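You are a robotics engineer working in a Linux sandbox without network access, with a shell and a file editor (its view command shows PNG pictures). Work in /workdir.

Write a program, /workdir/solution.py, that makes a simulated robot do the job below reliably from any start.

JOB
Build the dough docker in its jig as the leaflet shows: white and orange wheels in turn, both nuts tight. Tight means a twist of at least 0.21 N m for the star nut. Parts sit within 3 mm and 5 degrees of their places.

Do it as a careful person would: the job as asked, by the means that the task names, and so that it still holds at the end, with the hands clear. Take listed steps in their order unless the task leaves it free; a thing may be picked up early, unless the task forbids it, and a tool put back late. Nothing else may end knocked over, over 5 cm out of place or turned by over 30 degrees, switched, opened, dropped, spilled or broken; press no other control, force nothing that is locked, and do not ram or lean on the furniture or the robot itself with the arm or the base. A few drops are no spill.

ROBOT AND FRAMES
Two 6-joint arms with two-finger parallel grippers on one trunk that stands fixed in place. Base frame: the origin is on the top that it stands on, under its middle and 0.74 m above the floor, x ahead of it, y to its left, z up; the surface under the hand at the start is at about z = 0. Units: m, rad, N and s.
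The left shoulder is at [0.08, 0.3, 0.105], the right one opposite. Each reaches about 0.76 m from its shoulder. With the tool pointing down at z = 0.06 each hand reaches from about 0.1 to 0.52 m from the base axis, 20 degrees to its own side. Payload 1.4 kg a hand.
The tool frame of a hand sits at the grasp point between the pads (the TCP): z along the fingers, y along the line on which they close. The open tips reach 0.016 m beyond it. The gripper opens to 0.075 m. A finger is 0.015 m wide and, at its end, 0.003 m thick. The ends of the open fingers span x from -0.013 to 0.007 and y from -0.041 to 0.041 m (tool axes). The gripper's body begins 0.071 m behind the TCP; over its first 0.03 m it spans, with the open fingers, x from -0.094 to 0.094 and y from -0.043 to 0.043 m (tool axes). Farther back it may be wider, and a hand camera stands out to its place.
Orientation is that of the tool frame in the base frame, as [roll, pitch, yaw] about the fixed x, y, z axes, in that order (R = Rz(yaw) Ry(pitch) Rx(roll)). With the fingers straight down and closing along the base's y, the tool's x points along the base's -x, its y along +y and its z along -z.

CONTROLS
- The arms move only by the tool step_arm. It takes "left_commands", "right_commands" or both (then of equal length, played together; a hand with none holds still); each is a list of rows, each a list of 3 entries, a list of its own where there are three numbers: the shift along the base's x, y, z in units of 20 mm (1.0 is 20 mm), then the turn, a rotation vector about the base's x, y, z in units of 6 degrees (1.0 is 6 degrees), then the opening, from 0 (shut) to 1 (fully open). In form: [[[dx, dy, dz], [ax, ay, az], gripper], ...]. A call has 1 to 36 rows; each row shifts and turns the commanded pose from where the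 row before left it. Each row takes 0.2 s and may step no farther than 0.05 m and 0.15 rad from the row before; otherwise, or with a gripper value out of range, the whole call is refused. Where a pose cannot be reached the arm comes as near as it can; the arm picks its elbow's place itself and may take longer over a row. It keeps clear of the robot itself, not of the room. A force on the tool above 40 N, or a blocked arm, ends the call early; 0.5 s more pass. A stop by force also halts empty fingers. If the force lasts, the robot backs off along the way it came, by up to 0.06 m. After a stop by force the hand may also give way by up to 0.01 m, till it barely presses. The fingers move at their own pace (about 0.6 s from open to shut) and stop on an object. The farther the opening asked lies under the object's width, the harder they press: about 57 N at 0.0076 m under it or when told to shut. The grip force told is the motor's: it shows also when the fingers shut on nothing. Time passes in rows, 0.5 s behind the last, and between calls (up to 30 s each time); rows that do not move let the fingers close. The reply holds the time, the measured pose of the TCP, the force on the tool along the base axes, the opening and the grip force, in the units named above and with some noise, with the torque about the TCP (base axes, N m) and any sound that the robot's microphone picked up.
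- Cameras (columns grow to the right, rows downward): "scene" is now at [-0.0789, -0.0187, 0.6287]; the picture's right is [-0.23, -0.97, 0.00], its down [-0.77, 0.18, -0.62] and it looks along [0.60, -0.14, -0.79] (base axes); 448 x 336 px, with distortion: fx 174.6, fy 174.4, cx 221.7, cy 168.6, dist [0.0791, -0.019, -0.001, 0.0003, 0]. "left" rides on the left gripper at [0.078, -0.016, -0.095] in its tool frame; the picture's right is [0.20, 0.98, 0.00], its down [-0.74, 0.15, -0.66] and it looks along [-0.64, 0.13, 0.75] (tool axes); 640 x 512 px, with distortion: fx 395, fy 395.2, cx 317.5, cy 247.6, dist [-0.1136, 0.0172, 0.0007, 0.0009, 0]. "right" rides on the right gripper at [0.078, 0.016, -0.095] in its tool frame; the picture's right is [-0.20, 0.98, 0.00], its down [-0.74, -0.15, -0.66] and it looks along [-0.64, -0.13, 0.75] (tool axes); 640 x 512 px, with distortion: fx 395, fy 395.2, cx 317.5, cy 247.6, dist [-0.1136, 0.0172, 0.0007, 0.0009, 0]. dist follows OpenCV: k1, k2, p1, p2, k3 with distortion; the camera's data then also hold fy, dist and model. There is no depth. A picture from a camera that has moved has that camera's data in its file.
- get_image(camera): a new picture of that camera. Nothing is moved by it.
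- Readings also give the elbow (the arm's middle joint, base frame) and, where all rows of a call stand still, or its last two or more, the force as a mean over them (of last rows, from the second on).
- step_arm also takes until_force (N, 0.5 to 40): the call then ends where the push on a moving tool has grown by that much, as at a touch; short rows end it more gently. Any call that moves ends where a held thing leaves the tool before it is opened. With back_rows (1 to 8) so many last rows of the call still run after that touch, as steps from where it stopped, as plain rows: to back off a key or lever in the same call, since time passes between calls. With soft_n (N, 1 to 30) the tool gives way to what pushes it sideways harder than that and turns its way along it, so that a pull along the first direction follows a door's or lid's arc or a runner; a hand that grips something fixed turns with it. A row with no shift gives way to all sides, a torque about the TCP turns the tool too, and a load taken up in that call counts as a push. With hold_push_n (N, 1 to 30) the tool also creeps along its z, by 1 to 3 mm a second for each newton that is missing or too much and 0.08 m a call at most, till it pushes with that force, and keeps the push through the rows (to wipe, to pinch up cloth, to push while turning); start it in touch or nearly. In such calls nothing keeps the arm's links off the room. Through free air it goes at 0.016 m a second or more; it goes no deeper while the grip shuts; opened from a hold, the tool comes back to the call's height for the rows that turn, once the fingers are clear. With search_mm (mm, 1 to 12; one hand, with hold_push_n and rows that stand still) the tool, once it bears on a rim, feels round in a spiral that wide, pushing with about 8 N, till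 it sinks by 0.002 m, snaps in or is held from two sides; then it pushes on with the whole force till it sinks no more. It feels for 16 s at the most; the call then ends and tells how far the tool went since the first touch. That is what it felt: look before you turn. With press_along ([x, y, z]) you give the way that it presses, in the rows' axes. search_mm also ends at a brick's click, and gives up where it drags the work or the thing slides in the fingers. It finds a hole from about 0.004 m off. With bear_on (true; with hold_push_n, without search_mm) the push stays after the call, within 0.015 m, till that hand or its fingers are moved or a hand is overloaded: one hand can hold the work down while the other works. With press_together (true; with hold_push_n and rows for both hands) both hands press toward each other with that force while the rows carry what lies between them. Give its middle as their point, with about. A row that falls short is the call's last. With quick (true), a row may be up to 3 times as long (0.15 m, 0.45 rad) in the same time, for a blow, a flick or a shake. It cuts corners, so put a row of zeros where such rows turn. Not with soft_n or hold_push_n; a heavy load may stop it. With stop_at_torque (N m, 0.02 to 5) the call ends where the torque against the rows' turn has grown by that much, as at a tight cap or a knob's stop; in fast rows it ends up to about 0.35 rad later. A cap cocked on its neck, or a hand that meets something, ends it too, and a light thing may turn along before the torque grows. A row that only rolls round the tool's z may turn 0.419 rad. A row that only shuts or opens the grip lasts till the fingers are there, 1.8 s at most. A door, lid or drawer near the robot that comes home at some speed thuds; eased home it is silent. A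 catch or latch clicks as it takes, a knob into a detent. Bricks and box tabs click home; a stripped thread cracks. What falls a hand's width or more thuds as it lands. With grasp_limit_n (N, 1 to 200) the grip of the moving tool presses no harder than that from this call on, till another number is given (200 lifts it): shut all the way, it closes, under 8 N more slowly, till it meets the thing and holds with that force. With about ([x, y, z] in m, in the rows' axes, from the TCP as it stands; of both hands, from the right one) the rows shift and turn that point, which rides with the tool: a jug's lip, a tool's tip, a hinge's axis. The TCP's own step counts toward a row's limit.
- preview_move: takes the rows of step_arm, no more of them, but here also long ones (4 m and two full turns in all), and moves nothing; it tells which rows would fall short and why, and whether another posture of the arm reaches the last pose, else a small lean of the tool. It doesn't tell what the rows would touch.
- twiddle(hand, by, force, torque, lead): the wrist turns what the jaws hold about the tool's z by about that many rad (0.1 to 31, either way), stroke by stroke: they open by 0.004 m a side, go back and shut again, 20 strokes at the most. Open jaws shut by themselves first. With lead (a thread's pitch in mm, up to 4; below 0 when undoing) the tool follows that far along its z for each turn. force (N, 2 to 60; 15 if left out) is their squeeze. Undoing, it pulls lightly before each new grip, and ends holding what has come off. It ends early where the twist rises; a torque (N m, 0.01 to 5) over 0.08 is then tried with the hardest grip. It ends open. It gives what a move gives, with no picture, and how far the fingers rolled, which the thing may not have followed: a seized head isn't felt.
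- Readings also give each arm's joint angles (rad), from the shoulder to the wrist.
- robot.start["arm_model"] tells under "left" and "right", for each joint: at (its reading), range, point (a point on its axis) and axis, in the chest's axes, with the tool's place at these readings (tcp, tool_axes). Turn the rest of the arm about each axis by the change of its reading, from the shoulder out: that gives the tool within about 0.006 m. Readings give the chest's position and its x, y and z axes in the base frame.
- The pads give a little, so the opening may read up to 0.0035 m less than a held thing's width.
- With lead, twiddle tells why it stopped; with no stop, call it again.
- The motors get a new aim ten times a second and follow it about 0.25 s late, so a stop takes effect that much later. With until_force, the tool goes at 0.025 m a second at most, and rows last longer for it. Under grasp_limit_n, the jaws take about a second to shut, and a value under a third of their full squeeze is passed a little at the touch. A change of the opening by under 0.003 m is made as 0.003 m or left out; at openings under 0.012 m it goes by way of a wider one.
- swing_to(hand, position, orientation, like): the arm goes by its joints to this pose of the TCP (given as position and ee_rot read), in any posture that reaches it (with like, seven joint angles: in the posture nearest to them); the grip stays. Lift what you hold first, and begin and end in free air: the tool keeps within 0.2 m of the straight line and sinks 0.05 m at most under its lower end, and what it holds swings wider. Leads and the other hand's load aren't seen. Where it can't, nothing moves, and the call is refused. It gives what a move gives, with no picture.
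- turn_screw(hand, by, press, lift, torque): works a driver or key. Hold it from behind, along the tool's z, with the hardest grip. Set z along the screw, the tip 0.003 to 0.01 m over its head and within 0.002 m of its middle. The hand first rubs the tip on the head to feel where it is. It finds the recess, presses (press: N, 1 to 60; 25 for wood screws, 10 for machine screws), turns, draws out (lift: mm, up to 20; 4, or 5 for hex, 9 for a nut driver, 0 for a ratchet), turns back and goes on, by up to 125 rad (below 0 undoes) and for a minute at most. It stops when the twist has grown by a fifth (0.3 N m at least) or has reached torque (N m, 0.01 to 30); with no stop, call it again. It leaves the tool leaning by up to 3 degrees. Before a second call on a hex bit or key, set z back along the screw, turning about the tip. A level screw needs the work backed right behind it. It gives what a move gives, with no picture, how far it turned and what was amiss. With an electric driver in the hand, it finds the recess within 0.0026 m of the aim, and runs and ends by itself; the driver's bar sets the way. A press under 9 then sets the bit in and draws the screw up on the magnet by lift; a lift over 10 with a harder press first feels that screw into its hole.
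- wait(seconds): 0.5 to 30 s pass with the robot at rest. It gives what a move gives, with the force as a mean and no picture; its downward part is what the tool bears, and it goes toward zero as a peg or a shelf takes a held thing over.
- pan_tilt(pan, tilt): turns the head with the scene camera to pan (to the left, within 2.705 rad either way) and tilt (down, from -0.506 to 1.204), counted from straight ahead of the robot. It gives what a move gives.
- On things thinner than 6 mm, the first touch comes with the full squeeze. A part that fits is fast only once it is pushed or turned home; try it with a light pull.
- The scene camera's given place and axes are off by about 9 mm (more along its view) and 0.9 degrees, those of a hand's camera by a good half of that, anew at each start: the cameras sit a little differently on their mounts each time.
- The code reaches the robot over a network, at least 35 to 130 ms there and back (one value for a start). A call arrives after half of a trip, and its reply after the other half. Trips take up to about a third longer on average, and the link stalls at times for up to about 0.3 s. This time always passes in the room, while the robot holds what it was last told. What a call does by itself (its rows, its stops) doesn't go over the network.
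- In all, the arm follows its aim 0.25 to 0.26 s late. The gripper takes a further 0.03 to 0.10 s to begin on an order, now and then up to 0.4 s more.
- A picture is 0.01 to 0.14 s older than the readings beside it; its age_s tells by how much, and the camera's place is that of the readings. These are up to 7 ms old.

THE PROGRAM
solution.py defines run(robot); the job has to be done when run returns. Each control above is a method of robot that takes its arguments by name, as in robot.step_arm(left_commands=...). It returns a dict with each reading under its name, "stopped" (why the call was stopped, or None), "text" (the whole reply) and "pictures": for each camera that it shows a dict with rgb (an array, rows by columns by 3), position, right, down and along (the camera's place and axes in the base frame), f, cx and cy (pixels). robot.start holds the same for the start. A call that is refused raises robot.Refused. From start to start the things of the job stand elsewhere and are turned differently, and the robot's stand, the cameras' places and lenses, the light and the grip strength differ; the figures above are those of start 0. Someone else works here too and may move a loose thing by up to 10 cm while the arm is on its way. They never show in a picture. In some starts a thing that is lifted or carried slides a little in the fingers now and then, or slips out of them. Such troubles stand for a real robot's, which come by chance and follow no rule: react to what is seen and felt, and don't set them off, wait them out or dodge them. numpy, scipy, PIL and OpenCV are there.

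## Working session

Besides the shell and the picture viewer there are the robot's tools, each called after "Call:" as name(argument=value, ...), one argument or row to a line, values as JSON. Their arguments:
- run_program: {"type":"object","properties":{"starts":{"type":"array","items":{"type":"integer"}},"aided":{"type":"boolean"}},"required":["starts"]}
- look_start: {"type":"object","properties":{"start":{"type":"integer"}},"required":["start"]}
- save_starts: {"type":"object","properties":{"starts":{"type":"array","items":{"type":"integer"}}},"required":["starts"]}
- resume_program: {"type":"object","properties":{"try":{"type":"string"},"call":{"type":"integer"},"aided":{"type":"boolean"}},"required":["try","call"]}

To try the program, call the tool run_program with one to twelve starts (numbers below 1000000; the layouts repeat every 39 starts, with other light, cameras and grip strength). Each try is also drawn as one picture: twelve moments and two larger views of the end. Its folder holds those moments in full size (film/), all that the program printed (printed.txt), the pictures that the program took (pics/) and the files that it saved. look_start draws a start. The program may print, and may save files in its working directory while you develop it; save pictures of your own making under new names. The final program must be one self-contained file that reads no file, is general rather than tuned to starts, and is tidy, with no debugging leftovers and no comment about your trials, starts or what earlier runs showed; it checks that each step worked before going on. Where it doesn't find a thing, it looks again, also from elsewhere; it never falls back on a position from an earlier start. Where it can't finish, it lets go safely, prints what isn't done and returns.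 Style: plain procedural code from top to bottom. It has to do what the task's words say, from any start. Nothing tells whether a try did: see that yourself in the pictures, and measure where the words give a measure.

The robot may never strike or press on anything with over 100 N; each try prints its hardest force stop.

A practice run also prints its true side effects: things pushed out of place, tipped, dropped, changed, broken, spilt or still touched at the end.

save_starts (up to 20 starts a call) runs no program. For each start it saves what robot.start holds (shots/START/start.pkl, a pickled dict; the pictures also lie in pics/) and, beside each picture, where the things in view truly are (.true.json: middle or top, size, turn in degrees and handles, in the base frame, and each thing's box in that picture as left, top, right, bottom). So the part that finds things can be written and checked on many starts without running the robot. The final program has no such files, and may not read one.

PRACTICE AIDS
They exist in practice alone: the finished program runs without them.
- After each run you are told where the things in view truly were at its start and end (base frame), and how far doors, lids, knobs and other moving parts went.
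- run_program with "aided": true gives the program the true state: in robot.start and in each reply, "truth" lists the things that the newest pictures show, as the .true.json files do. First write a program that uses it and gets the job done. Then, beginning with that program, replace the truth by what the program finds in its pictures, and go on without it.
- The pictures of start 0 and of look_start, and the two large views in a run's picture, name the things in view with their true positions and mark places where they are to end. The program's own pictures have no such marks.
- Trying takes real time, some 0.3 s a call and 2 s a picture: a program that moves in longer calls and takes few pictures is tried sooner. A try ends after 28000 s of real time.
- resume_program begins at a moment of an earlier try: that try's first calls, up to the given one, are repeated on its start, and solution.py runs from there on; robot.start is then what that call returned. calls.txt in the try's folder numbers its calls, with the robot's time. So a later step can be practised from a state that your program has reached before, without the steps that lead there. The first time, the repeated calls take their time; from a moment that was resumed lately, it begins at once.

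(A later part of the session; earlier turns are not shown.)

```bash
cd /workdir && cat src/d_vision.py src/e_calib.py src/f_plan.py
```

```text
# ---------------------------------------------------------------- seeing

MOUNT = {"left": pose([0.0778, -0.0161, -0.0946], turn(Z, 78.3 * DEG) @ turn(X, -41.03 * DEG)),
         "right": pose([0.0779, 0.0161, -0.0952], turn(Z, 101.7 * DEG) @ turn(X, -41.03 * DEG))}
# Colours relative to the table's, as logarithms of red / green, green / blue and green.
COLOURS = {"table": [(0, 0, 0.2), (0, 0, -0.1), (0, 0.05, -0.45)], "white": [(-0.14, -0.26, 0.2), (-0.14, -0.26, -0.15)],
           "orange": [(0.44, 0.43, -0.5)], "blue": [(-0.58, -0.8, -0.55)],
           "black": [(-0.15, -0.3, -0.8), (-0.15, -0.3, -1.3)], "brown": [(0.1, -0.17, -0.9)], "wood": [(0.14, 0.1, -0.3)]}


def mount(hand):
    return nudged(MOUNT[hand], ERRORS[hand][3])


def place_view(view):
    hand = view["hand"]
    view["tool"] = forward(hand, view["motors"] + link_errors(hand, view["motors"], view["slack"]))
    view["camera"] = view["tool"] @ mount(hand)


def to_pixels(view, points):
    """Pixels of points given in the base frame; far outside the picture if they are out of sight."""
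    local = apply(inverse(view["camera"]), points)
    depth = np.maximum(local[:, 2], 1e-4)
    x, y = local[:, 0] / depth, local[:, 1] / depth
    r = np.minimum(x * x + y * y, 3)
    k1, k2, p1, p2 = view["dist"][:4]
    scale = 1 + k1 * r + k2 * r * r
    return np.c_[x * scale + 2 * p1 * x * y + p2 * (r + 2 * x * x),
                 y * scale + p1 * (r + 2 * y * y) + 2 * p2 * x * y] * view["lens"][[0, 1], [0, 1]] + view["lens"][:2, 2]


def on_level(view, pixels, height):
    """Where the rays through pixels meet a level plane; NaN above the horizon."""
    flat = cv2.undistortPoints(np.array(pixels, float).reshape(-1, 1, 2), view["lens"], view["dist"])[:, 0]
    rays = np.c_[flat, np.ones(len(flat))] @ view["camera"][:3, :3].T
    reach = (height - view["camera"][2, 3]) / rays[:, 2]
    return view["camera"][:3, 3] + rays * np.where(reach > 0, reach, np.nan)[:, None]


def in_picture(pixels, border=4):
    return ((pixels > border) & (pixels < np.array([639, 511]) - border)).all(1)


def make_view(hand, picture):
    arm = ARM[hand]
    camera = pose(picture["position"], Rotation.from_matrix(
        np.array([picture["right"], picture["down"], picture["along"]]).T).as_matrix())
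    view = {"hand": hand, "motors": backward(hand, camera @ inverse(MOUNT[hand]), as_read=True),
            "slack": arm["slack"].copy(), "width": arm["width"], "dist": np.array(picture["dist"], float), "sightings": [],
            "lens": np.array([[picture["f"], 0, picture["cx"]], [0, picture["fy"], picture["cy"]], [0, 0, 1]])}
    place_view(view)
    rgb = cv2.GaussianBlur(np.asarray(picture["rgb"], np.float32), (0, 0), 0.7) + 3
    smooth = np.log(cv2.GaussianBlur(rgb, (0, 0), 0.9))
    tones = np.dstack([smooth[..., 0] - smooth[..., 1], smooth[..., 1] - smooth[..., 2], smooth[..., 1]])
    sample = tones[::4, ::4].reshape(-1, 3)
    woody = sample[(sample[:, 0] + sample[:, 1] > 0.3) & (sample[:, 1] > 0.18) & (sample[:, 1] < 0.75)]
    woody = woody[woody[:, 2] >= np.median(woody[:, 2]) - 0.15] if len(woody) else woody
    if len(woody) > 2500 or "table" not in arm:
        arm["table"] = np.median(woody if len(woody) else sample, axis=0)
    tones = (tones - arm["table"]).astype(np.float32)
    gaps = [np.min([((tones - np.float32(c)) ** 2) @ np.float32([1, 1, 0.12]) for c in shades], axis=0)
            for shades in COLOURS.values()]
    view["colours"], view["tones"] = np.argmin(gaps, axis=0), tones
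    view["image"] = np.sqrt(rgb / np.float32(np.exp(arm["table"][2])))
    return view


def unhidden(view, model, where, points, blockers):
    """Which points of a shape at a pose are in sight of the camera."""
    eye = view["camera"][:3, 3]
    world = apply(where, points)
    keep = in_picture(to_pixels(view, world))
    for other, place, margin in [(model, where, -0.0003)] + [(*blocker, 0.0012) for blocker in blockers]:
        back = inverse(place)
        keep[keep] = ~hidden(other, apply(back, eye), apply(back, world[keep]), margin)
    return keep


def visible_edges(view, model, where, blockers):
    edges = model["edges"]
    rays = apply(inverse(where), view["camera"][:3, 3]) - edges[:, :3]
    rays /= np.linalg.norm(rays, axis=1)[:, None]
    one, other = (rays * edges[:, 6:9]).sum(1), (rays * edges[:, 9:12]).sum(1)
    drawn = (one * other < 0) | (edges[:, 12] > 0) & (np.minimum(one, other) > 0.2)
    edges = edges[drawn & (np.abs((rays * edges[:, 3:6]).sum(1)) < 0.95)]
    return edges[unhidden(view, model, where, edges[:, :3], blockers)]


def edge_pixels(view, where, edges):
    pixels = to_pixels(view, apply(where, edges[:, :3]))
    along = to_pixels(view, apply(where, edges[:, :3] + 1e-4 * edges[:, 3:6])) - pixels
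    return pixels, along[:, ::-1] * [-1, 1] / np.linalg.norm(along, axis=1)[:, None]


def nearest_edges(view, pixels, normals, reach):
    """Offset along each normal to the likeliest edge in the picture, and that edge's clearness (0 to 1)."""
    offsets = np.arange(-np.ceil(2 * reach) - 1, np.ceil(2 * reach) + 1.1, 0.5)
    line = pixels[:, None] + offsets[:, None] * normals[:, None]
    profile = sum(cv2.remap(view["image"], (line + side * normals[:, None, ::-1] * [-1, 1]).astype(np.float32), None,
                            cv2.INTER_LINEAR, borderMode=cv2.BORDER_REPLICATE) for side in (-1, 0, 1)) / 3
    slope = np.linalg.norm(profile[:, 2:] - profile[:, :-2], axis=2)
    left, middle, right = slope[:, :-2], slope[:, 1:-1], slope[:, 2:]
    peak = offsets[2:-2] + 0.25 * (left - right) / np.minimum(left - 2 * middle + right, -1e-9)
    clear = np.where((middle >= left) & (middle >= right), middle ** 2 / (middle ** 2 + 0.035 ** 2), 0)
    pick = np.arange(len(pixels)), (clear * np.sqrt(middle) * np.exp(-0.5 * (peak / reach) ** 2)).argmax(1)
    return np.where(clear[pick] > 0, peak[pick], 0), clear[pick]


def refine(view, model, where, expected, spread, blockers=(), reach=3.0):
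    """Fits a shape's edges to the picture. The columns of `spread` are ways in which it may be off the expected pose."""
    prior = np.linalg.inv(spread @ spread.T)
    for reach in np.geomspace(reach, 0.9, 7):
        edges = visible_edges(view, model, where, blockers)
        if len(edges) < 12:
            return None
        pixels, normals = edge_pixels(view, where, edges)
        offsets, clear = nearest_edges(view, pixels, normals, reach)
        moves = [np.tile(axis, (len(edges), 1)) for axis in np.eye(3)] + [np.cross(a, edges[:, :3]) for a in np.eye(3)]
        slopes = np.array([((to_pixels(view, apply(where, edges[:, :3] + 1e-5 * move)) - pixels) * normals).sum(1)
                           for move in moves]).T / 1e-5
        trust = clear * np.where(edges[:, 2] < 0.0005, 0.15, 1) / 0.7 ** 2
        step = np.zeros(6)
        for _ in range(3):
            weights = trust / (1 + ((offsets - slopes @ step) / (0.7 * reach)) ** 2) ** 2
            information, pull = slopes.T @ (slopes * weights[:, None]), slopes.T @ (weights * offsets)
            step = np.linalg.solve(information + prior, pull + prior @ difference(where, expected))
        where = nudged(where, step)
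    misses = offsets - slopes @ step
    return {"pose": where, "information": information, "pull": pull - information @ step, "count": len(edges),
            "score": np.mean(clear * (np.abs(misses) < 1.0)), "debug": (pixels, normals, misses, clear, edges), "slopes": slopes}


def edge_maps(view):
    """How clear an edge there is near each pixel, for eight directions of its normal."""
    if "edge maps" not in view:
        image = cv2.GaussianBlur(view["image"], (0, 0), 1.0)
        dx, dy = (cv2.Sobel(image, -1, *order) / 8 for order in ((1, 0), (0, 1)))
        xx, xy, yy = (dx * dx).sum(2), (dx * dy).sum(2), (dy * dy).sum(2)
        maps = []
        for angle in np.arange(8) * np.pi / 8:
            c, s = np.cos(angle, dtype=np.float32), np.sin(angle, dtype=np.float32)
            across = c * c * xx + 2 * c * s * xy + s * s * yy
            maps.append(np.maximum(3 * across - 2 * (xx + yy), 0) / (xx + yy + np.float32(0.02 ** 2)))
        view["edge maps"] = np.array(maps)
    return view["edge maps"]


def colour_map(view, colour):
    return (view["colours"] == list(COLOURS).index(colour)).astype(np.float32)


def inner_pixels(view, model, where, blockers=()):
    """Rows and columns of pixels that surely show the shape at this pose."""
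    mask = np.zeros((512, 640), np.uint8)
    for corners in model["solids"]:
        outline = cv2.convexHull(np.clip(to_pixels(view, apply(where, corners)), -5000, 5000).round().astype(np.int32))
        cv2.fillConvexPoly(mask, outline, 1)
    points = model["skin"][unhidden(view, model, where, model["skin"], blockers)]
    u, v = to_pixels(view, apply(where, points)).round().astype(int).T
    inside = cv2.erode(mask, np.ones((7, 7)))[v, u] > 0
    return v[inside], u[inside]


def colour_share(view, model, where, colour, blockers=()):
    shown = colour_map(view, colour)[inner_pixels(view, model, where, blockers)]
    return shown.sum() / (len(shown) + 2)


def search(view, model, guess, radius, yaws=(0,), colour=None, blockers=()):
    """The pose near a guess, shifted level and turned about the vertical, that matches the picture best."""
    centre = apply(guess, model["skin"].mean(0))
    spot = to_pixels(view, centre[None])
    reach = int(min(radius * view["lens"][0, 0] / np.linalg.norm(centre - view["camera"][:3, 3]), 70)) + 1
    maps = edge_maps(view)
    if colour:
        maps = maps * (0.3 + 0.7 * cv2.dilate(colour_map(view, colour), np.ones((5, 5))))
    maps = np.pad(maps, ((0, 0), (reach, reach), (reach, reach)))
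    best = (0, None)
    for yaw in yaws:
        where = pose(centre) @ pose(rotation=turn(Z, yaw)) @ pose(-centre) @ guess
        edges = visible_edges(view, model, where, blockers)
        if len(edges) < 12:
            continue
        pixels, normals = edge_pixels(view, where, edges[::1 + len(edges) // 150])
        bins = np.round(np.arctan2(normals[:, 1], normals[:, 0]) * 8 / np.pi).astype(int) % 8
        votes = sum(maps[b, v:v + 2 * reach + 1, u:u + 2 * reach + 1] for b, (u, v) in zip(bins, pixels.round().astype(int)))
        votes = cv2.GaussianBlur(votes, (0, 0), 0.8) / (len(pixels) + 10)
        _, score, _, shift = cv2.minMaxLoc(votes)
        if score > best[0]:
            rays = on_level(view, np.vstack([spot, spot + shift - reach]), centre[2])
            best = (score, pose(rays[1] - rays[0]) @ where)
    return best[1] if best[1] is not None and np.isfinite(best[1]).all() else None


def blobs(view, colour, height, least, most):
    """Middles (at a height) of the patches of a colour that are between `least` and `most` square millimetres big."""
    mask = cv2.morphologyEx(colour_map(view, colour).astype(np.uint8), cv2.MORPH_OPEN, np.ones((5, 5)))
    _, _, stats, middles = cv2.connectedComponentsWithStats(mask)
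    found = []
    for area, spot in zip(stats[1:, 4], on_level(view, middles, height)[1:]):
        size = area * (1000 * np.linalg.norm(spot - view["camera"][:3, 3]) / view["lens"][0, 0]) ** 2
        if least < size < most and 0 < spot[0] < 0.68 and abs(spot[1]) < 0.9:
            found.append(spot)
    return found


# For each kind: middle height, apparent size (mm2), yaws to try (degrees), search radius.
LOOKS = {"jig": (0.02, 17000, range(-45, 46, 3), 0.06), "rack": (0.02, 11000, range(-45, 46, 3), 0.06),
         "handle": (0.08, 3500, range(-45, 46, 5), 0.06), "side arm": (0.006, 1900, range(-90, 90, 6), 0.015),
         "wheel": (0.014, 1100, range(0, 36, 6), 0.008), "nut": (0.012, 750, range(0, 60, 15), 0.006)}
KINDS = (("wheel", "white"), ("wheel", "orange"), ("side arm", "blue"), ("nut", "black"))


def standing(sink, lean):
    """How far a thing on the table may lie from a first guess."""
    return np.diag([0.02, 0.02, sink, lean, lean, 0.3])


def fit_near(view, kind, colour, guess, radius, yaws, spread, blockers=()):
    """The fitted thing near a guess, or None if the picture does not bear it out."""
    model = SHAPES[kind]
    where = search(view, model, guess, radius, yaws, colour, blockers)
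    fit = None if where is None else refine(view, model, where, where, spread, blockers, 3 + 250 * min(spread[2, 2], 0.02))
    if fit and fit["score"] > 0.5 and colour_share(view, model, fit["pose"], colour, blockers) > 0.5:
        return dict(fit, kind=kind, colour=colour)
    return None


def detect(view, kind, colour, spread, blockers=()):
    """All things of a kind that stand on the table in this view."""
    height, size, yaws, radius = LOOKS[kind]
    middle = SHAPES[kind]["skin"].mean(0) * [1, 1, 0] - 0.021 * (kind == "handle") * Z
    fits = [fit_near(view, kind, colour, pose(spot * [1, 1, 0] - middle), radius, np.array(yaws) * DEG, spread, blockers)
            for spot in blobs(view, colour, height, 0.4 * size, 2.2 * size)]
    return [fit for fit in fits if fit]


# ---------------------------------------------------------------- calibrating arms and cameras
# Every sighting of the jig, of a part on the table and of the fingers tells something about the
# arms' errors. All of them are solved together with the jig's place by least squares.

VIEWS = []
WORLD = {"jig": None, "things": [], "hands": [], "wall": np.full(200, 0.44), "bare": np.zeros((200, 80), bool)}
ERROR_SPREAD = np.array([[2 * DEG] * 6, np.array([0.1, 0.1, 0.1, 0.4, 0.4, 0.2]) * DEG, [0.05 * DEG] * 6,
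                         [0.004] * 3 + [0.5 * DEG] * 3, [0.0005] * 3 + [0.4 * DEG, 0.8 * DEG, 0.01 * DEG]]).ravel()
VIEW_SPREAD = np.array([0.06, 0.04, 0.04, 0.06, 0.06, 0.06]) * DEG
FIT_FLOOR = {"jig": [0.2, 0.2, 0.3, 2, 2, 1], "table": [1e3, 1e3, 1, 15, 15, 1e3], "fingers": [0.2, 0.2, 0.2, 2, 2, 2]}


def add_sighting(view, fit, anchor):
    """Keeps a fit as a measurement in the camera's frame. The anchor tells what is known of the true pose."""
    covariance = np.linalg.inv(fit["information"] + np.eye(6))
    floor = np.diag((np.array(FIT_FLOOR[anchor]) / 1000) ** 2)
    if anchor == "table":
        floor[2, 2] = (0.004 * np.linalg.norm(fit["pose"][:3, 3] - view["camera"][:3, 3])) ** 2
    view["sightings"].append({"anchor": anchor, "seen": inverse(view["camera"]) @ fit["pose"],
                              "offset": covariance @ fit["pull"],
                              "whiten": np.linalg.cholesky(np.linalg.inv(covariance + floor)).T})
    if not any(view is other for other in VIEWS):
        VIEWS.append(view)


def levelled(where, height=0.0):
    return pose([*where[:2, 3], height], turn(Z, np.arctan2(where[1, 0], where[0, 0])))


def effect(where, axes, pivots):
    """How turning about these axes moves a thing, as columns of six numbers in its own axes."""
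    return np.c_[np.cross(axes, where[:3, 3] - pivots) @ where[:3, :3], axes @ where[:3, :3]].T


def effect_of_nudge(where, frame):
    return np.c_[np.r_[where[:3, :3].T @ frame[:3, :3], np.zeros((3, 3))], effect(where, frame[:3, :3].T, frame[:3, 3])]


def view_equations(view):
    """Whitened misfits of a view's sightings and their slopes: by its arm's 30 errors, then the jig's x, y, yaw."""
    hand = view["hand"]
    place_view(view)
    _, places, axes = chain(hand, backward(hand, view["tool"]))
    camera, torque = view["camera"], gravity_torque(hand, view["motors"])
    misfits, slopes = [], []
    for sighting in view["sightings"]:
        anchor, seen = sighting["anchor"], camera @ sighting["seen"]
        true = {"jig": WORLD["jig"], "table": levelled(seen), "fingers": view["tool"]}[anchor]
        by_joint = effect(seen, axes, places) * (anchor != "fingers")
        slope = np.c_[by_joint, by_joint * torque, by_joint * view["slack"], effect_of_nudge(seen, camera),
                      effect_of_nudge(seen, pose(BASE[hand])) * (anchor != "fingers"), -np.eye(6)[:, [0, 1, 5]] * (anchor == "jig")]
        misfit = sighting["whiten"] @ (difference(seen, true) - sighting["offset"])
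        slope = sighting["whiten"] @ slope
        wobble = slope[:, :6] * VIEW_SPREAD
        surprise = misfit @ np.linalg.solve(np.eye(6) + wobble @ wobble.T, misfit)
        sighting["surprise"] = surprise
        misfits.append((misfit, surprise))
        slopes.append(slope)
    return misfits, slopes


def calibrate(rounds=2, tolerance=25.0):
    for _ in range(rounds):
        errors = np.r_[ERRORS["left"].ravel(), ERRORS["right"].ravel(), 0, 0, 0]
        stiffness = np.r_[ERROR_SPREAD, ERROR_SPREAD, 1, 1, 1] ** -2.0
        normal, pull = np.diag(stiffness), -stiffness * errors
        for view in filter(lambda view: view["sightings"], VIEWS):
            misfits, slopes = view_equations(view)
            trust = [1 / np.sqrt(1 + surprise / tolerance) for _, surprise in misfits]
            misfit = np.concatenate([m * t for (m, _), t in zip(misfits, trust)])
            slope = np.vstack([s * t for s, t in zip(slopes, trust)])
            wobble = slope[:, :6] * VIEW_SPREAD
            weighted = np.linalg.solve(np.eye(len(slope)) + wobble @ wobble.T, slope).T
            columns = np.r_[np.arange(30) + 30 * HANDS.index(view["hand"]), 60:63]
            normal[np.ix_(columns, columns)] += weighted @ slope
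            pull[columns] += weighted @ misfit
        step = np.linalg.solve(normal, pull)
        for i, hand in enumerate(HANDS):
            ERRORS[hand] += step[30 * i:30 * i + 30].reshape(5, 6)
        if WORLD["jig"] is not None:
            WORLD["jig"] = nudged(WORLD["jig"], np.r_[step[60:62], 0, 0, 0, step[62]])
    WORLD["normal"] = normal
    for view in VIEWS:
        place_view(view)


# ---------------------------------------------------------------- keeping clear of things

LOW_THINGS = 0.055  # whatever else lies about near the parts is lower than this
WRIST_SKIN = thinned(shape(box((-94, 10), (-50, 50), (-100, -59)), lathe((30, -190), (30, -100), sides=12) - 44 * X)["skin"],
                     0.011)
CAMERA_SKIN = thinned(shape(box((72, 104), (0, 32), (-122, -88)),
                            np.vstack([box([-15], (-4, 4), (-132, -124)), box([80], (12, 20), (-112, -104))]))["skin"], 0.011)
FINGER_SKIN = np.vstack([thinned(FINGERS[1]["skin"], 0.009), FINGERS[1]["skin"][FINGERS[1]["skin"][:, 2] > 0]])


def aimed(point, azimuth, tilt, pad=(0, 0, 0)):
    """Tool poses that bring a point of the pads to a point, pointing down and by `tilt` toward the azimuth."""
    return pose(point, turn(Z, azimuth) @ turn(Y, np.pi - tilt)) @ pose(-np.asarray(pad, float))


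def raised(t, height):
    return pose(np.multiply.outer(height, Z)) @ t


def heading(t):
    return np.arctan2(t[..., 1, 0], t[..., 0, 0])


def placed_things(but=()):
    """Shapes and poses of the jig and of all known things that no hand holds."""
    skipped = list(but) + [arm["held"] for arm in ARM.values()]
    things = [(SHAPES[thing["kind"]], thing["pose"]) for thing in WORLD["things"]
              if not any(thing is other for other in skipped)]
    return things + [(SHAPES["jig"], WORLD["jig"])] * (WORLD["jig"] is not None and "jig" not in skipped)


def room_at(points, obstacles, far=0.04):
    """Distance of points to the nearest obstacle, up to `far`."""
    flat = points.reshape(-1, 3)
    room = np.full(len(flat), far)
    low, high = flat.min(0), flat.max(0)
    for model, where in obstacles:
        middle = apply(where, model["middle"])
        if np.linalg.norm(middle - np.clip(middle, low, high)) < np.linalg.norm(model["half"]) + far:
            local = apply(inverse(where), flat)
            outside = np.linalg.norm(np.maximum(np.abs(local - model["middle"]) - model["half"], 0), axis=1)
            near = np.flatnonzero(outside < room)
            room[near] = np.minimum(room[near], np.maximum(distance_to(model, local[near]), outside[near] - 1e-9))
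    return room.reshape(points.shape[:-1])


def rod_distance(points, a, b):
    a, along = a[..., None, :], (b - a)[..., None, :]
    share = np.clip(((points - a) * along).sum(-1) / (along * along).sum(-1), 0, 1)
    return np.linalg.norm(points - a - share[..., None] * along, axis=-1)


def cell_of(points):
    """Row and column in the maps of the table, which have cells of a centimetre."""
    return np.clip((points[..., 1] * 100 + 100).astype(int), 0, 199), np.clip((points[..., 0] * 100).astype(int), 0, 79)


def clearance(hand, q, width, but=(), load=None, floor=-1.0):
    """The room to spare at each row of joint angles, for the hand and for a load given by points in the tool frame.

    Fingers and load are to stay above `floor`.
    """
    tools, places, _ = chain(hand, q)
    fingers = np.vstack([(FINGER_SKIN + width / 2 * Y) * [1, side, 1] for side in (-1, 1)])
    bulk = np.vstack([WRIST_SKIN, CAMERA_SKIN * [1, -1 if hand == "left" else 1, 1]])
    own = np.vstack([bulk, fingers] + ([] if load is None else [load]))
    points = apply(tools, own)
    cells, heights = cell_of(points), points[..., 2]
    ground = np.where(np.arange(len(own)) < len(bulk), np.where(WORLD["bare"][cells], 0.008, LOW_THINGS), floor)
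    before_leaflets = WORLD["wall"][cells[0]] + 0.25 * heights - points[..., 0] - 0.005
    from_things = room_at(points, placed_things(but)) - np.clip(0.1 * (0.005 - own[:, 2]), 0, 0.004)
    other = HANDS[1 - HANDS.index(hand)]
    other_tool, other_places, _ = chain(other, joints(other))
    rods = [(BASE[hand], BASE[hand] + 0.1 * Z, 0.05), (places[:, 1], places[:, 2], 0.045), (0 * Z, [-0.06, 0, 0.65], 0.06),
            (other_places[0], other_places[2], 0.08), (other_places[2], other_places[3], 0.08),
            (other_places[3], other_tool[:3, 3], 0.13)]
    from_robot = [rod_distance(points[:, ::2], a, b).min(1) - radius for a, b, radius in rods]
    return np.min([room.min(1) for room in (heights - ground, before_leaflets, from_things)] + from_robot, axis=0)


def load_of(hand):
    """Points on the thing that a hand holds, in the tool frame."""
    thing = ARM[hand]["held"]
    return None if thing is None else apply(thing["in hand"], thinned(SHAPES[thing["kind"]]["skin"], 0.006))


def route(hand, start, goal, margin=0.015):
    """Stops in joint space that lead from one posture to another, over the things; None if there are none."""
    def room(q):
        return clearance(hand, q, ARM[hand]["width"], load=load_of(hand), floor=LOW_THINGS - margin)

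    def is_free(a, b):
        key = tuple(np.r_[a, b])
        if key not in known:
            q = np.linspace(a, b, int(np.abs(b - a).max() / 0.04) + 2)
            gaps = [np.linalg.norm(forward(hand, q)[:, :3, 3] - forward(hand, end)[:3, 3], axis=1) for end in (start, goal)]
            needed = np.minimum(np.min([end_room - 0.002 + 0.15 * gap for end_room, gap in zip(ends, gaps)], axis=0), margin)
            known[key] = (room(q) > needed).all()
        return known[key]

    known, ends, lifts = {}, room(np.array([start, goal])), (0, 0.12, 0.25, 0.45, 0.7, 1.0)
    for first, last in sorted(((a, b) for a in lifts for b in lifts), key=sum):
        stops = np.maximum([start, start - first * np.eye(6)[1], goal - last * np.eye(6)[1], goal], LOW + 0.03)
        if all(is_free(stops[i], stops[i + 1]) for i in (0, 2, 1)):
            return stops
    return None


def travel(robot, hand, goal):
    """Takes the arm through free air to these joint angles."""
    stops = route(hand, joints(hand), goal) if joint_margin(hand, goal) > 0 else None
    if stops is None:
        return False
    legs = [joint_line(hand, a, b) for a, b in zip(stops, stops[1:]) if np.abs(b - a).max() > 1e-6]
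    return not legs or follow(robot, hand, np.vstack(legs + [goal]))
```

```bash
cd /workdir && cat src/g_survey.py src/h_grip.py
```

```text
# ---------------------------------------------------------------- finding the jig and the parts

MIRROR = {"left": np.ones(6), "right": np.array([-1, 1, 1, 1, -1, -1])}
PARKED = np.array([0.6, -0.5, 0.1, 1.3, 0, 0])
SWEEP = ([(q1, -0.2, 0, 1.42, 0.45, 1.57) for q1 in (0.9, 0.45, 0, -0.45, -0.9, -1.35)] + [(-1.35, -0.2, 0, 1.42, 0.85, 1.57)]
         + [(q1, 0.25, -0.55, 1.42, -0.45, -1.57) for q1 in (-0.6, -0.15, 0.3, 0.75, 1.2)])
IN_RACK = [{"kind": "bolt", "colour": None, "slot": pose([x, 0, 0.008])} for x in (-0.06, -0.015)] + [
    {"kind": "handle", "colour": "blue", "slot": pose([0.04, 0, 0.024])}]


def look(robot, hand):
    view = make_view(hand, robot.get_image(camera=hand)["pictures"][hand])
    ARM[hand]["motors"] = view["motors"]
    return view


def in_the_way(view, but=()):
    """All that may hide something in a view."""
    held = ARM[view["hand"]]["held"]
    riding = gripper(view["width"])
    if held is not None and not any(held is thing for thing in but):
        riding.append((SHAPES[held["kind"]], held["in hand"]))
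    return [(model, view["tool"] @ place) for model, place in riding] + placed_things(but)


def table_around(view, fit):
    """The share of bare table in a ring round a thing."""
    model = SHAPES[fit["kind"]]
    ring = lathe((1, 0), sides=40) * (1.15 * model["half"] + 0.006) + model["middle"] * [1, 1, 0]
    ring = ring[unhidden(view, model, fit["pose"], ring, in_the_way(view))]
    u, v = to_pixels(view, apply(fit["pose"], ring)).round().astype(int).T
    return (colour_map(view, "table") + colour_map(view, "wood"))[v, u].sum() / (len(ring) + 1)


def things_in(view, spread, kinds=KINDS):
    """Fits of the things that stand on the table in a view, apart from those known already."""
    return [fit for kind, colour in kinds for fit in detect(view, kind, colour, spread, in_the_way(view))
            if table_around(view, fit) > 0.5]


def agreed(fits, within=0.015):
    """The best fit of each thing that was seen, the best attested first."""
    groups = []
    for fit in sorted(fits, key=lambda fit: -fit["score"] * fit["count"] ** 0.25):
        near = [group for group in groups if group[0]["colour"] == fit["colour"]
                and np.linalg.norm(group[0]["pose"][:2, 3] - fit["pose"][:2, 3]) < within]
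        near[0].append(fit) if near else groups.append([fit])
    return [group[0] for group in sorted(groups, key=lambda group: -sum(fit["score"] - 0.45 for fit in group))]


def sweep(robot, hand, shift=0.0):
    """Pictures of the table on one side, from high above."""
    views = []
    for q in SWEEP:
        follow(robot, hand, joint_line(hand, joints(hand), MIRROR[hand] * (q + shift * np.eye(6)[0])))
        views.append(look(robot, hand))
    return views


def calibrate_on_table(views):
    """A first calibration: the parts lie level on the table, and the jig is the same in all views."""
    for stage, spread in enumerate((standing(0.02, 0.05), standing(0.006, 0.02))):
        for view in views:
            view["sightings"].clear()
            for fit in things_in(view, spread):
                add_sighting(view, fit, "table")
        if stage:
            jigs = [(view, fit) for view in views
                    for fit in detect(view, "jig", "brown", spread, in_the_way(view, ["jig"]))]
            if jigs and WORLD["jig"] is None:
                WORLD["jig"] = levelled(agreed([fit for _, fit in jigs], 0.04)[0]["pose"])
            for view, fit in jigs:
                if np.linalg.norm(fit["pose"][:2, 3] - WORLD["jig"][:2, 3]) < 0.04:
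                    add_sighting(view, fit, "jig")
        calibrate(2, 1e4)
        calibrate(4)


def map_table(views):
    """Maps where the table is bare but for the job's things, and at which x it ends at a leaflet."""
    x, y = np.meshgrid(np.arange(80) / 100 + 0.005, np.arange(200) / 100 - 0.995)
    cells = np.c_[x.ravel(), y.ravel(), 0 * x.ravel()]
    white, table = np.zeros((2, len(cells)))
    for view in views:
        pixels = to_pixels(view, cells)
        seen = in_picture(pixels)
        u, v = pixels[seen].round().astype(int).T
        white[seen] += colour_map(view, "white")[v, u]
        table[seen] += cv2.medianBlur(colour_map(view, "table"), 5)[v, u]
    ours = room_at(cells, placed_things()) < 0.025
    sheet = ((white > table) & ~ours & (cells[:, 0] > 0.44)).reshape(x.shape).astype(np.uint8)
    sheet = cv2.morphologyEx(sheet, cv2.MORPH_CLOSE, np.ones((3, 3)))
    sheet = cv2.dilate(cv2.morphologyEx(sheet, cv2.MORPH_OPEN, np.ones((7, 2)), anchor=(0, 3)), np.ones((5, 1)))
    WORLD["wall"] = np.where(sheet, x, 0.72).min(1)
    bare = cv2.medianBlur(((table > 0) | ours).reshape(x.shape).astype(np.uint8), 3)
    WORLD["bare"] = cv2.erode(bare, np.ones((3, 3))) > 0


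def loose(kind, colour):
    return [thing for thing in WORLD["things"] if (thing["kind"], thing["colour"]) == (kind, colour) and "seat" not in thing]


def seated(kind):
    return [thing for thing in WORLD["things"] if thing["kind"] == kind and "seat" in thing]


def list_things(views):
    """Lists the loose things anew, from pictures of the table. True if no part is missing."""
    things = WORLD["things"]
    things[:] = [thing for thing in things if "seat" in thing]
    spread = standing(0.003, 0.01)
    racks = agreed([fit for view in views for fit in things_in(view, spread, [("rack", "wood")])], 0.04)
    for rack in racks[:1]:
        where = levelled(rack["pose"])
        things.append({"kind": "rack", "colour": "wood", "pose": where})
        things += [dict(slot, pose=where @ slot["slot"]) for slot in IN_RACK]
    found = agreed([fit for view in views for fit in things_in(view, spread)])
    for (kind, colour), count in zip(KINDS, (3, 2, 2, 2)):
        count -= sum(thing["colour"] == colour for thing in seated(kind))
        things += [{"kind": kind, "colour": colour, "pose": levelled(fit["pose"])}
                   for fit in found if fit["colour"] == colour][:count]
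    return len(things) == 13


def postures_seeing(hand, points, nearest, farthest, margin, count=20000):
    """Postures with room to spare from which the hand's camera sees all these points beside the fingers."""
    random, middle = np.random.default_rng(0), points.mean(0)
    azimuth, tilt, roll = random.uniform([-np.pi, 0, -0.6], [np.pi, 1.1, 0.6], (count, 3)).T
    cameras = pose(middle, turn(Z, azimuth) @ turn(X, np.pi + tilt) @ turn(Z, roll))
    rays = np.c_[random.uniform([-0.45, -0.45], [0.45, -0.05], (count, 2)), np.ones(count)]
    rays *= (random.uniform(nearest, farthest, count) / np.linalg.norm(rays, axis=1))[:, None]
    cameras = cameras @ pose(-rays)
    q = backward(hand, cameras @ inverse(mount(hand)))
    local = apply(inverse(cameras), points)
    slopes = local[..., :2] / local[..., 2:]
    q = q[(joint_margin(hand, q) > 0.1) & ((slopes > [-0.8, -0.6]) & (slopes < [0.8, 0.15])).all((1, 2))][:250]
    return q[clearance(hand, q, 0.075, load=load_of(hand), floor=LOW_THINGS) > margin] if len(q) else q


def sight_jig(view, radius=0.006):
    fit = fit_near(view, "jig", "brown", WORLD["jig"], radius, [0], standing(0.3 * radius, radius), in_the_way(view, ["jig"]))
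    if fit:
        add_sighting(view, fit, "jig")
        calibrate(2)
    return fit


def calibrate_on_jig(robot, hand):
    """Looks at the jig from postures as unlike as can be, from afar at first."""
    corners = apply(WORLD["jig"], box((-0.085, 0.085), (-0.036, 0.036), [0.018]))
    taken = [joints(hand)]
    for count, nearest, farthest, margin, radius in ((3, 0.23, 0.36, 0.03, 0.025), (7, 0.16, 0.3, 0.02, 0.012)):
        options = postures_seeing(hand, corners, nearest, farthest, margin)
        for _ in range(count * (len(options) > 0)):
            taken.append(options[np.linalg.norm((options[:, None] - taken) * [1, 1, 1, 1, 1, 0.5], axis=2).min(1).argmax()])
            if travel(robot, hand, taken[-1]):
                sight_jig(look(robot, hand), radius)


def park(robot, hand):
    return travel(robot, hand, MIRROR[hand] * PARKED)


def look_around(robot, shift):
    """Finds all loose things anew. While one is missing, it looks from other places too."""
    views = []
    for shift in (shift, shift + 0.22):
        for hand in WORLD["hands"]:
            if all([park(robot, other) for other in WORLD["hands"]]):
                set_grip(robot, hand, 0)
                views += sweep(robot, hand, shift)
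        if list_things(views):
            break
    if views:
        map_table(views)


def survey(robot):
    """Calibrates the arms that can reach the jig and finds the things."""
    take_readings(robot.start)
    for hand in HANDS:
        reset_command(robot, hand)
        follow(robot, hand, joint_line(hand, joints(hand), joints(hand) - [0, 0.5, 0, 0, 0, 0]))
        set_grip(robot, hand, 0)
        follow(robot, hand, joint_line(hand, joints(hand), MIRROR[hand] * PARKED))
    views = []
    for hand in HANDS:
        if WORLD["jig"] is not None and np.linalg.norm(WORLD["jig"][:3, 3] - BASE[hand]) > 0.6:
            continue
        own = sweep(robot, hand)
        views += own
        WORLD["things"].clear()
        calibrate_on_table(own)
        list_things(views)
        map_table(views)
        WORLD["hands"].append(hand)
        if WORLD["jig"] is not None:
            set_grip(robot, hand, 0.075)
            calibrate_on_jig(robot, hand)
        park(robot, hand)
    for view in views:
        place_view(view)
    complete = list_things(views)
    map_table(views)
    if not complete:
        look_around(robot, -0.11)


# ---------------------------------------------------------------- choosing how to hold a part

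TIP = np.array([0.0003, 0, 0.0155])  # the middle of the fingertips' ends, which are 11 mm wide
JIG_TOP, BOLT_TOP = 0.018, 0.16
# width: between the pads; turns: how many turned poses look alike; azimuths, tilts: of the hand, in degrees;
# spots: x and z on the part of the fingertips' lowest corner. The first tilts and spots are liked best.
GRIPS = {
    "bolt": dict(width=0.008, turns=4, azimuths=range(0, 360, 15), tilts=(16, 10, 20), spots=[(0, 0.086)]),
    "side arm": dict(width=0.0237, turns=2, azimuths=(0, 180), tilts=(24, 18, 30, 12, 36),
                     spots=[(0, 0.001), (-0.025, 0.001), (0.025, 0.001)]),
    "wheel": dict(width=0.03, turns=10, azimuths=range(0, 360, 36), tilts=(22, 28, 16, 34), spots=[(0, 0.0135)]),
    "handle": dict(width=0.0176, turns=1, azimuths=range(0, 360, 15), tilts=(35, 30, 40, 45, 50),
                   spots=[(0, 0.08), (0, 0.07), (0, 0.09)]),
    "nut": dict(width=0.03, turns=6, azimuths=range(30, 360, 60), tilts=(22, 16, 28, 34), spots=[(0, 0.004)]),
}
# What goes where, in the leaflet's order: kind, colour, x and z in the jig's frame.
STEPS = ([("bolt", None, x, 0.01) for x in POCKETS[::-1]] + [("side arm", "blue", np.mean(POCKETS), 0.018)]
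         + [("wheel", ("white", "orange")[i % 2], POCKETS[0], 0.026 + 0.022 * i) for i in range(5)]
         + [("handle", "blue", POCKETS[1], 0.026), ("side arm", "blue", np.mean(POCKETS), 0.138)]
         + [("nut", "black", x, 0.146) for x in POCKETS[::-1]])


def seat_of(step):
    return WORLD["jig"] @ pose([step[2], 0, step[3]])


def spun(t, angle):
    """A pose turned about its own z."""
    return t @ pose(rotation=turn(Z, angle))


def azimuth_of(tool):
    """The level direction, square to the closing of the jaws, that leads away from the hand's camera."""
    return np.arctan2(-tool[..., 0, 1], tool[..., 1, 1])


def holds_of(azimuths, tilts, spots, skews=(0,), **_):
    """Tool poses in the frame of a part that they hold, azimuth by azimuth, and how little each is liked."""
    a, t, s, k = np.indices((len(azimuths), len(tilts), len(spots), len(skews))).reshape(4, -1)
    tilt, skew, (x, z) = np.take(tilts, t) * DEG, np.take(skews, k) * DEG, np.take(spots, s, axis=0).T
    pad = 0.003 * np.clip(tilt / (15 * DEG), -1, 1)
    point = np.c_[x, 0 * x, z + (0.0055 - np.abs(pad)) * np.abs(np.sin(tilt))]
    holds = spun(np.eye(4), np.take(azimuths, a) * DEG) @ aimed(point, skew, tilt, TIP + np.outer(pad, X))
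    return holds, 0.2 * t + 0.5 * (s > 0) + np.abs(skew) / (10 * DEG)


def opening(kind, hold=np.eye(4)):
    """How wide the jaws open to take a part."""
    return GRIPS[kind]["width"] + 0.012 + 0.045 * abs(hold[0, 1]) * (kind == "side arm")


def hover_height(thing, tool):
    """How far over its grip the hand waits before it takes a thing, and lifts the thing afterwards."""
    top = max(apply(thing["pose"], SHAPES[thing["kind"]]["skin"])[:, 2].max(), 0.022)
    return top + 0.016 - apply(tool, TIP)[..., 2]


def entry_height(kind, seat):
    """How far over its seat a part is about to meet its pocket or its bolts."""
    return (JIG_TOP if kind == "bolt" else BOLT_TOP) - seat[2, 3]


def columns(hand, tools, heights, width, but):
    """Joint margins and room to spare for tool poses (rows) that are raised by several heights (columns)."""
    q = backward(hand, raised(tools[:, None], heights))
    margin = joint_margin(hand, q)
    room = np.full(margin.shape, -1.0)
    able = margin.min(1) > 0.04
    if able.any():
        room[able] = clearance(hand, q[able].reshape(-1, 6), width, but).reshape(able.sum(), -1)
    return margin, room


def strain(margin, room):
    """A cost that grows as the joints near their stops and as the room runs out."""
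    cost = (0.12 / np.maximum(margin, 0.01)) ** 2 + (0.008 / np.maximum(room + 0.002, 1e-4)) ** 2
    return np.where((margin > 0.04) & (room > 0), cost, np.inf)


def picking_cost(hand, thing, tools):
    heights = np.outer(hover_height(thing, tools), [0, 0.5, 1])
    margin, room = columns(hand, tools, heights, opening(thing["kind"]), [thing])
    return strain(margin.min(1), room.min(1))


def placing_cost(hand, thing, seat, tools):
    """The cost of tool poses that seat a part, and how far above its seat each has to let go of it."""
    kind = thing["kind"]
    top = entry_height(kind, seat) + 0.012
    heights = np.linspace(0, top, int(top / 0.005) + 2)
    margin, room = columns(hand, tools, heights[None], opening(kind), [thing])
    room = np.minimum.accumulate(room[:, ::-1], axis=1)[:, ::-1]
    may_drop = heights < (0.085 if kind in ("wheel", "side arm") else 0.001)
    cost = np.where(may_drop, strain(margin.min(1)[:, None], room) + (heights / 0.04) ** 2, np.inf)
    return cost.min(1), heights[cost.argmin(1)]


def choose_grip(thing, seat, attempt=0):
    """The cost, the hand and its pose on a part with which the part is best taken and seated.

    Later attempts come to other choices among the good ones.
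    """
    grip, options = GRIPS[thing["kind"]], [(np.inf, None, None)]
    holds, dislike = holds_of(**grip)
    dislike = dislike + 2 * attempt * np.random.default_rng(attempt).random(len(holds))
    for hand in WORLD["hands"]:
        cost = picking_cost(hand, thing, thing["pose"] @ holds) + dislike
        if np.isfinite(cost).any():
            cost += np.tile(placing_cost(hand, thing, seat, seat @ holds)[0].reshape(grip["turns"], -1).min(0), grip["turns"])
            options.append((cost.min(), hand, holds[cost.argmin()]))
    return min(options, key=lambda option: option[0])


def choose_turn(hand, seat):
    """The seat turned as suits the way the part is held, and the height at which to let go; None if nothing suits."""
    thing = ARM[hand]["held"]
    turns = GRIPS[thing["kind"]]["turns"]
    seats = spun(seat, np.arange(turns) * 2 * np.pi / turns)
    cost, drop = placing_cost(hand, thing, seat, seats @ inverse(thing["in hand"]))
    return (seats[cost.argmin()], drop[cost.argmin()]) if np.isfinite(cost.min()) else None


def choose_any_grip(thing):
    """Like choose_grip, for a flat part that is only to be moved on the table."""
    grip = dict(GRIPS[thing["kind"]], tilts=(10, 0, 20, -8, 28, -16, 35, -24, 42))
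    if thing["kind"] == "side arm":
        grip["skews"] = (0, -15, 15, -30, 30, -45, 45)
    holds, dislike = holds_of(**grip)
    costs = [picking_cost(hand, thing, thing["pose"] @ holds) + dislike for hand in WORLD["hands"]]
    which, best = np.unravel_index(np.argmin(costs), np.shape(costs))
    return costs[which][best], WORLD["hands"][which], holds[best]


def cost_beside_stack(thing):
    """The cost of taking a part when the docker stands in the jig."""
    things = WORLD["things"]
    WORLD["things"] = things + [{"kind": step[0], "pose": seat_of(step)} for step in STEPS[:-1]]
    holds, dislike = holds_of(**GRIPS[thing["kind"]])
    cost = min((picking_cost(hand, thing, thing["pose"] @ holds) + dislike).min() for hand in WORLD["hands"])
    WORLD["things"] = things
    return cost


def choose_spot(hand, thing, hold):
    """A free spot on the table where a part held like this can be put down and then be taken well."""
    x, y = np.meshgrid(np.arange(0.1, 0.44, 0.02), np.arange(-0.6, 0.7, 0.02))
    spots = np.c_[x.ravel(), y.ravel(), 0 * x.ravel()]
    gaps = room_at(spots, placed_things([thing]), 0.1)
    free = (gaps > 0.05) & (cv2.erode(WORLD["bare"].astype(np.uint8), np.ones((11, 11)))[cell_of(spots)] > 0)
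    ahead, place = spots - BASE[hand], thing["pose"]
    cost = np.abs(np.linalg.norm(ahead, axis=1) - 0.27) - 2 * gaps + 0.2 * np.linalg.norm(spots - place[:3, 3], axis=1)
    best = (np.inf, None)
    for i in np.flatnonzero(free)[cost[free].argsort()][:60:3]:
        thing["pose"] = pose(spots[i], turn(Z, np.arctan2(ahead[i, 1], ahead[i, 0]) - azimuth_of(hold)))
        total = picking_cost(hand, thing, (thing["pose"] @ hold)[None])[0]
        total += cost_beside_stack(thing) if np.isfinite(total) else 0
        best = min(best, (total, thing["pose"]), key=lambda option: option[0])
        if total < 8:
            break
    thing["pose"] = place
    return best[1]
```

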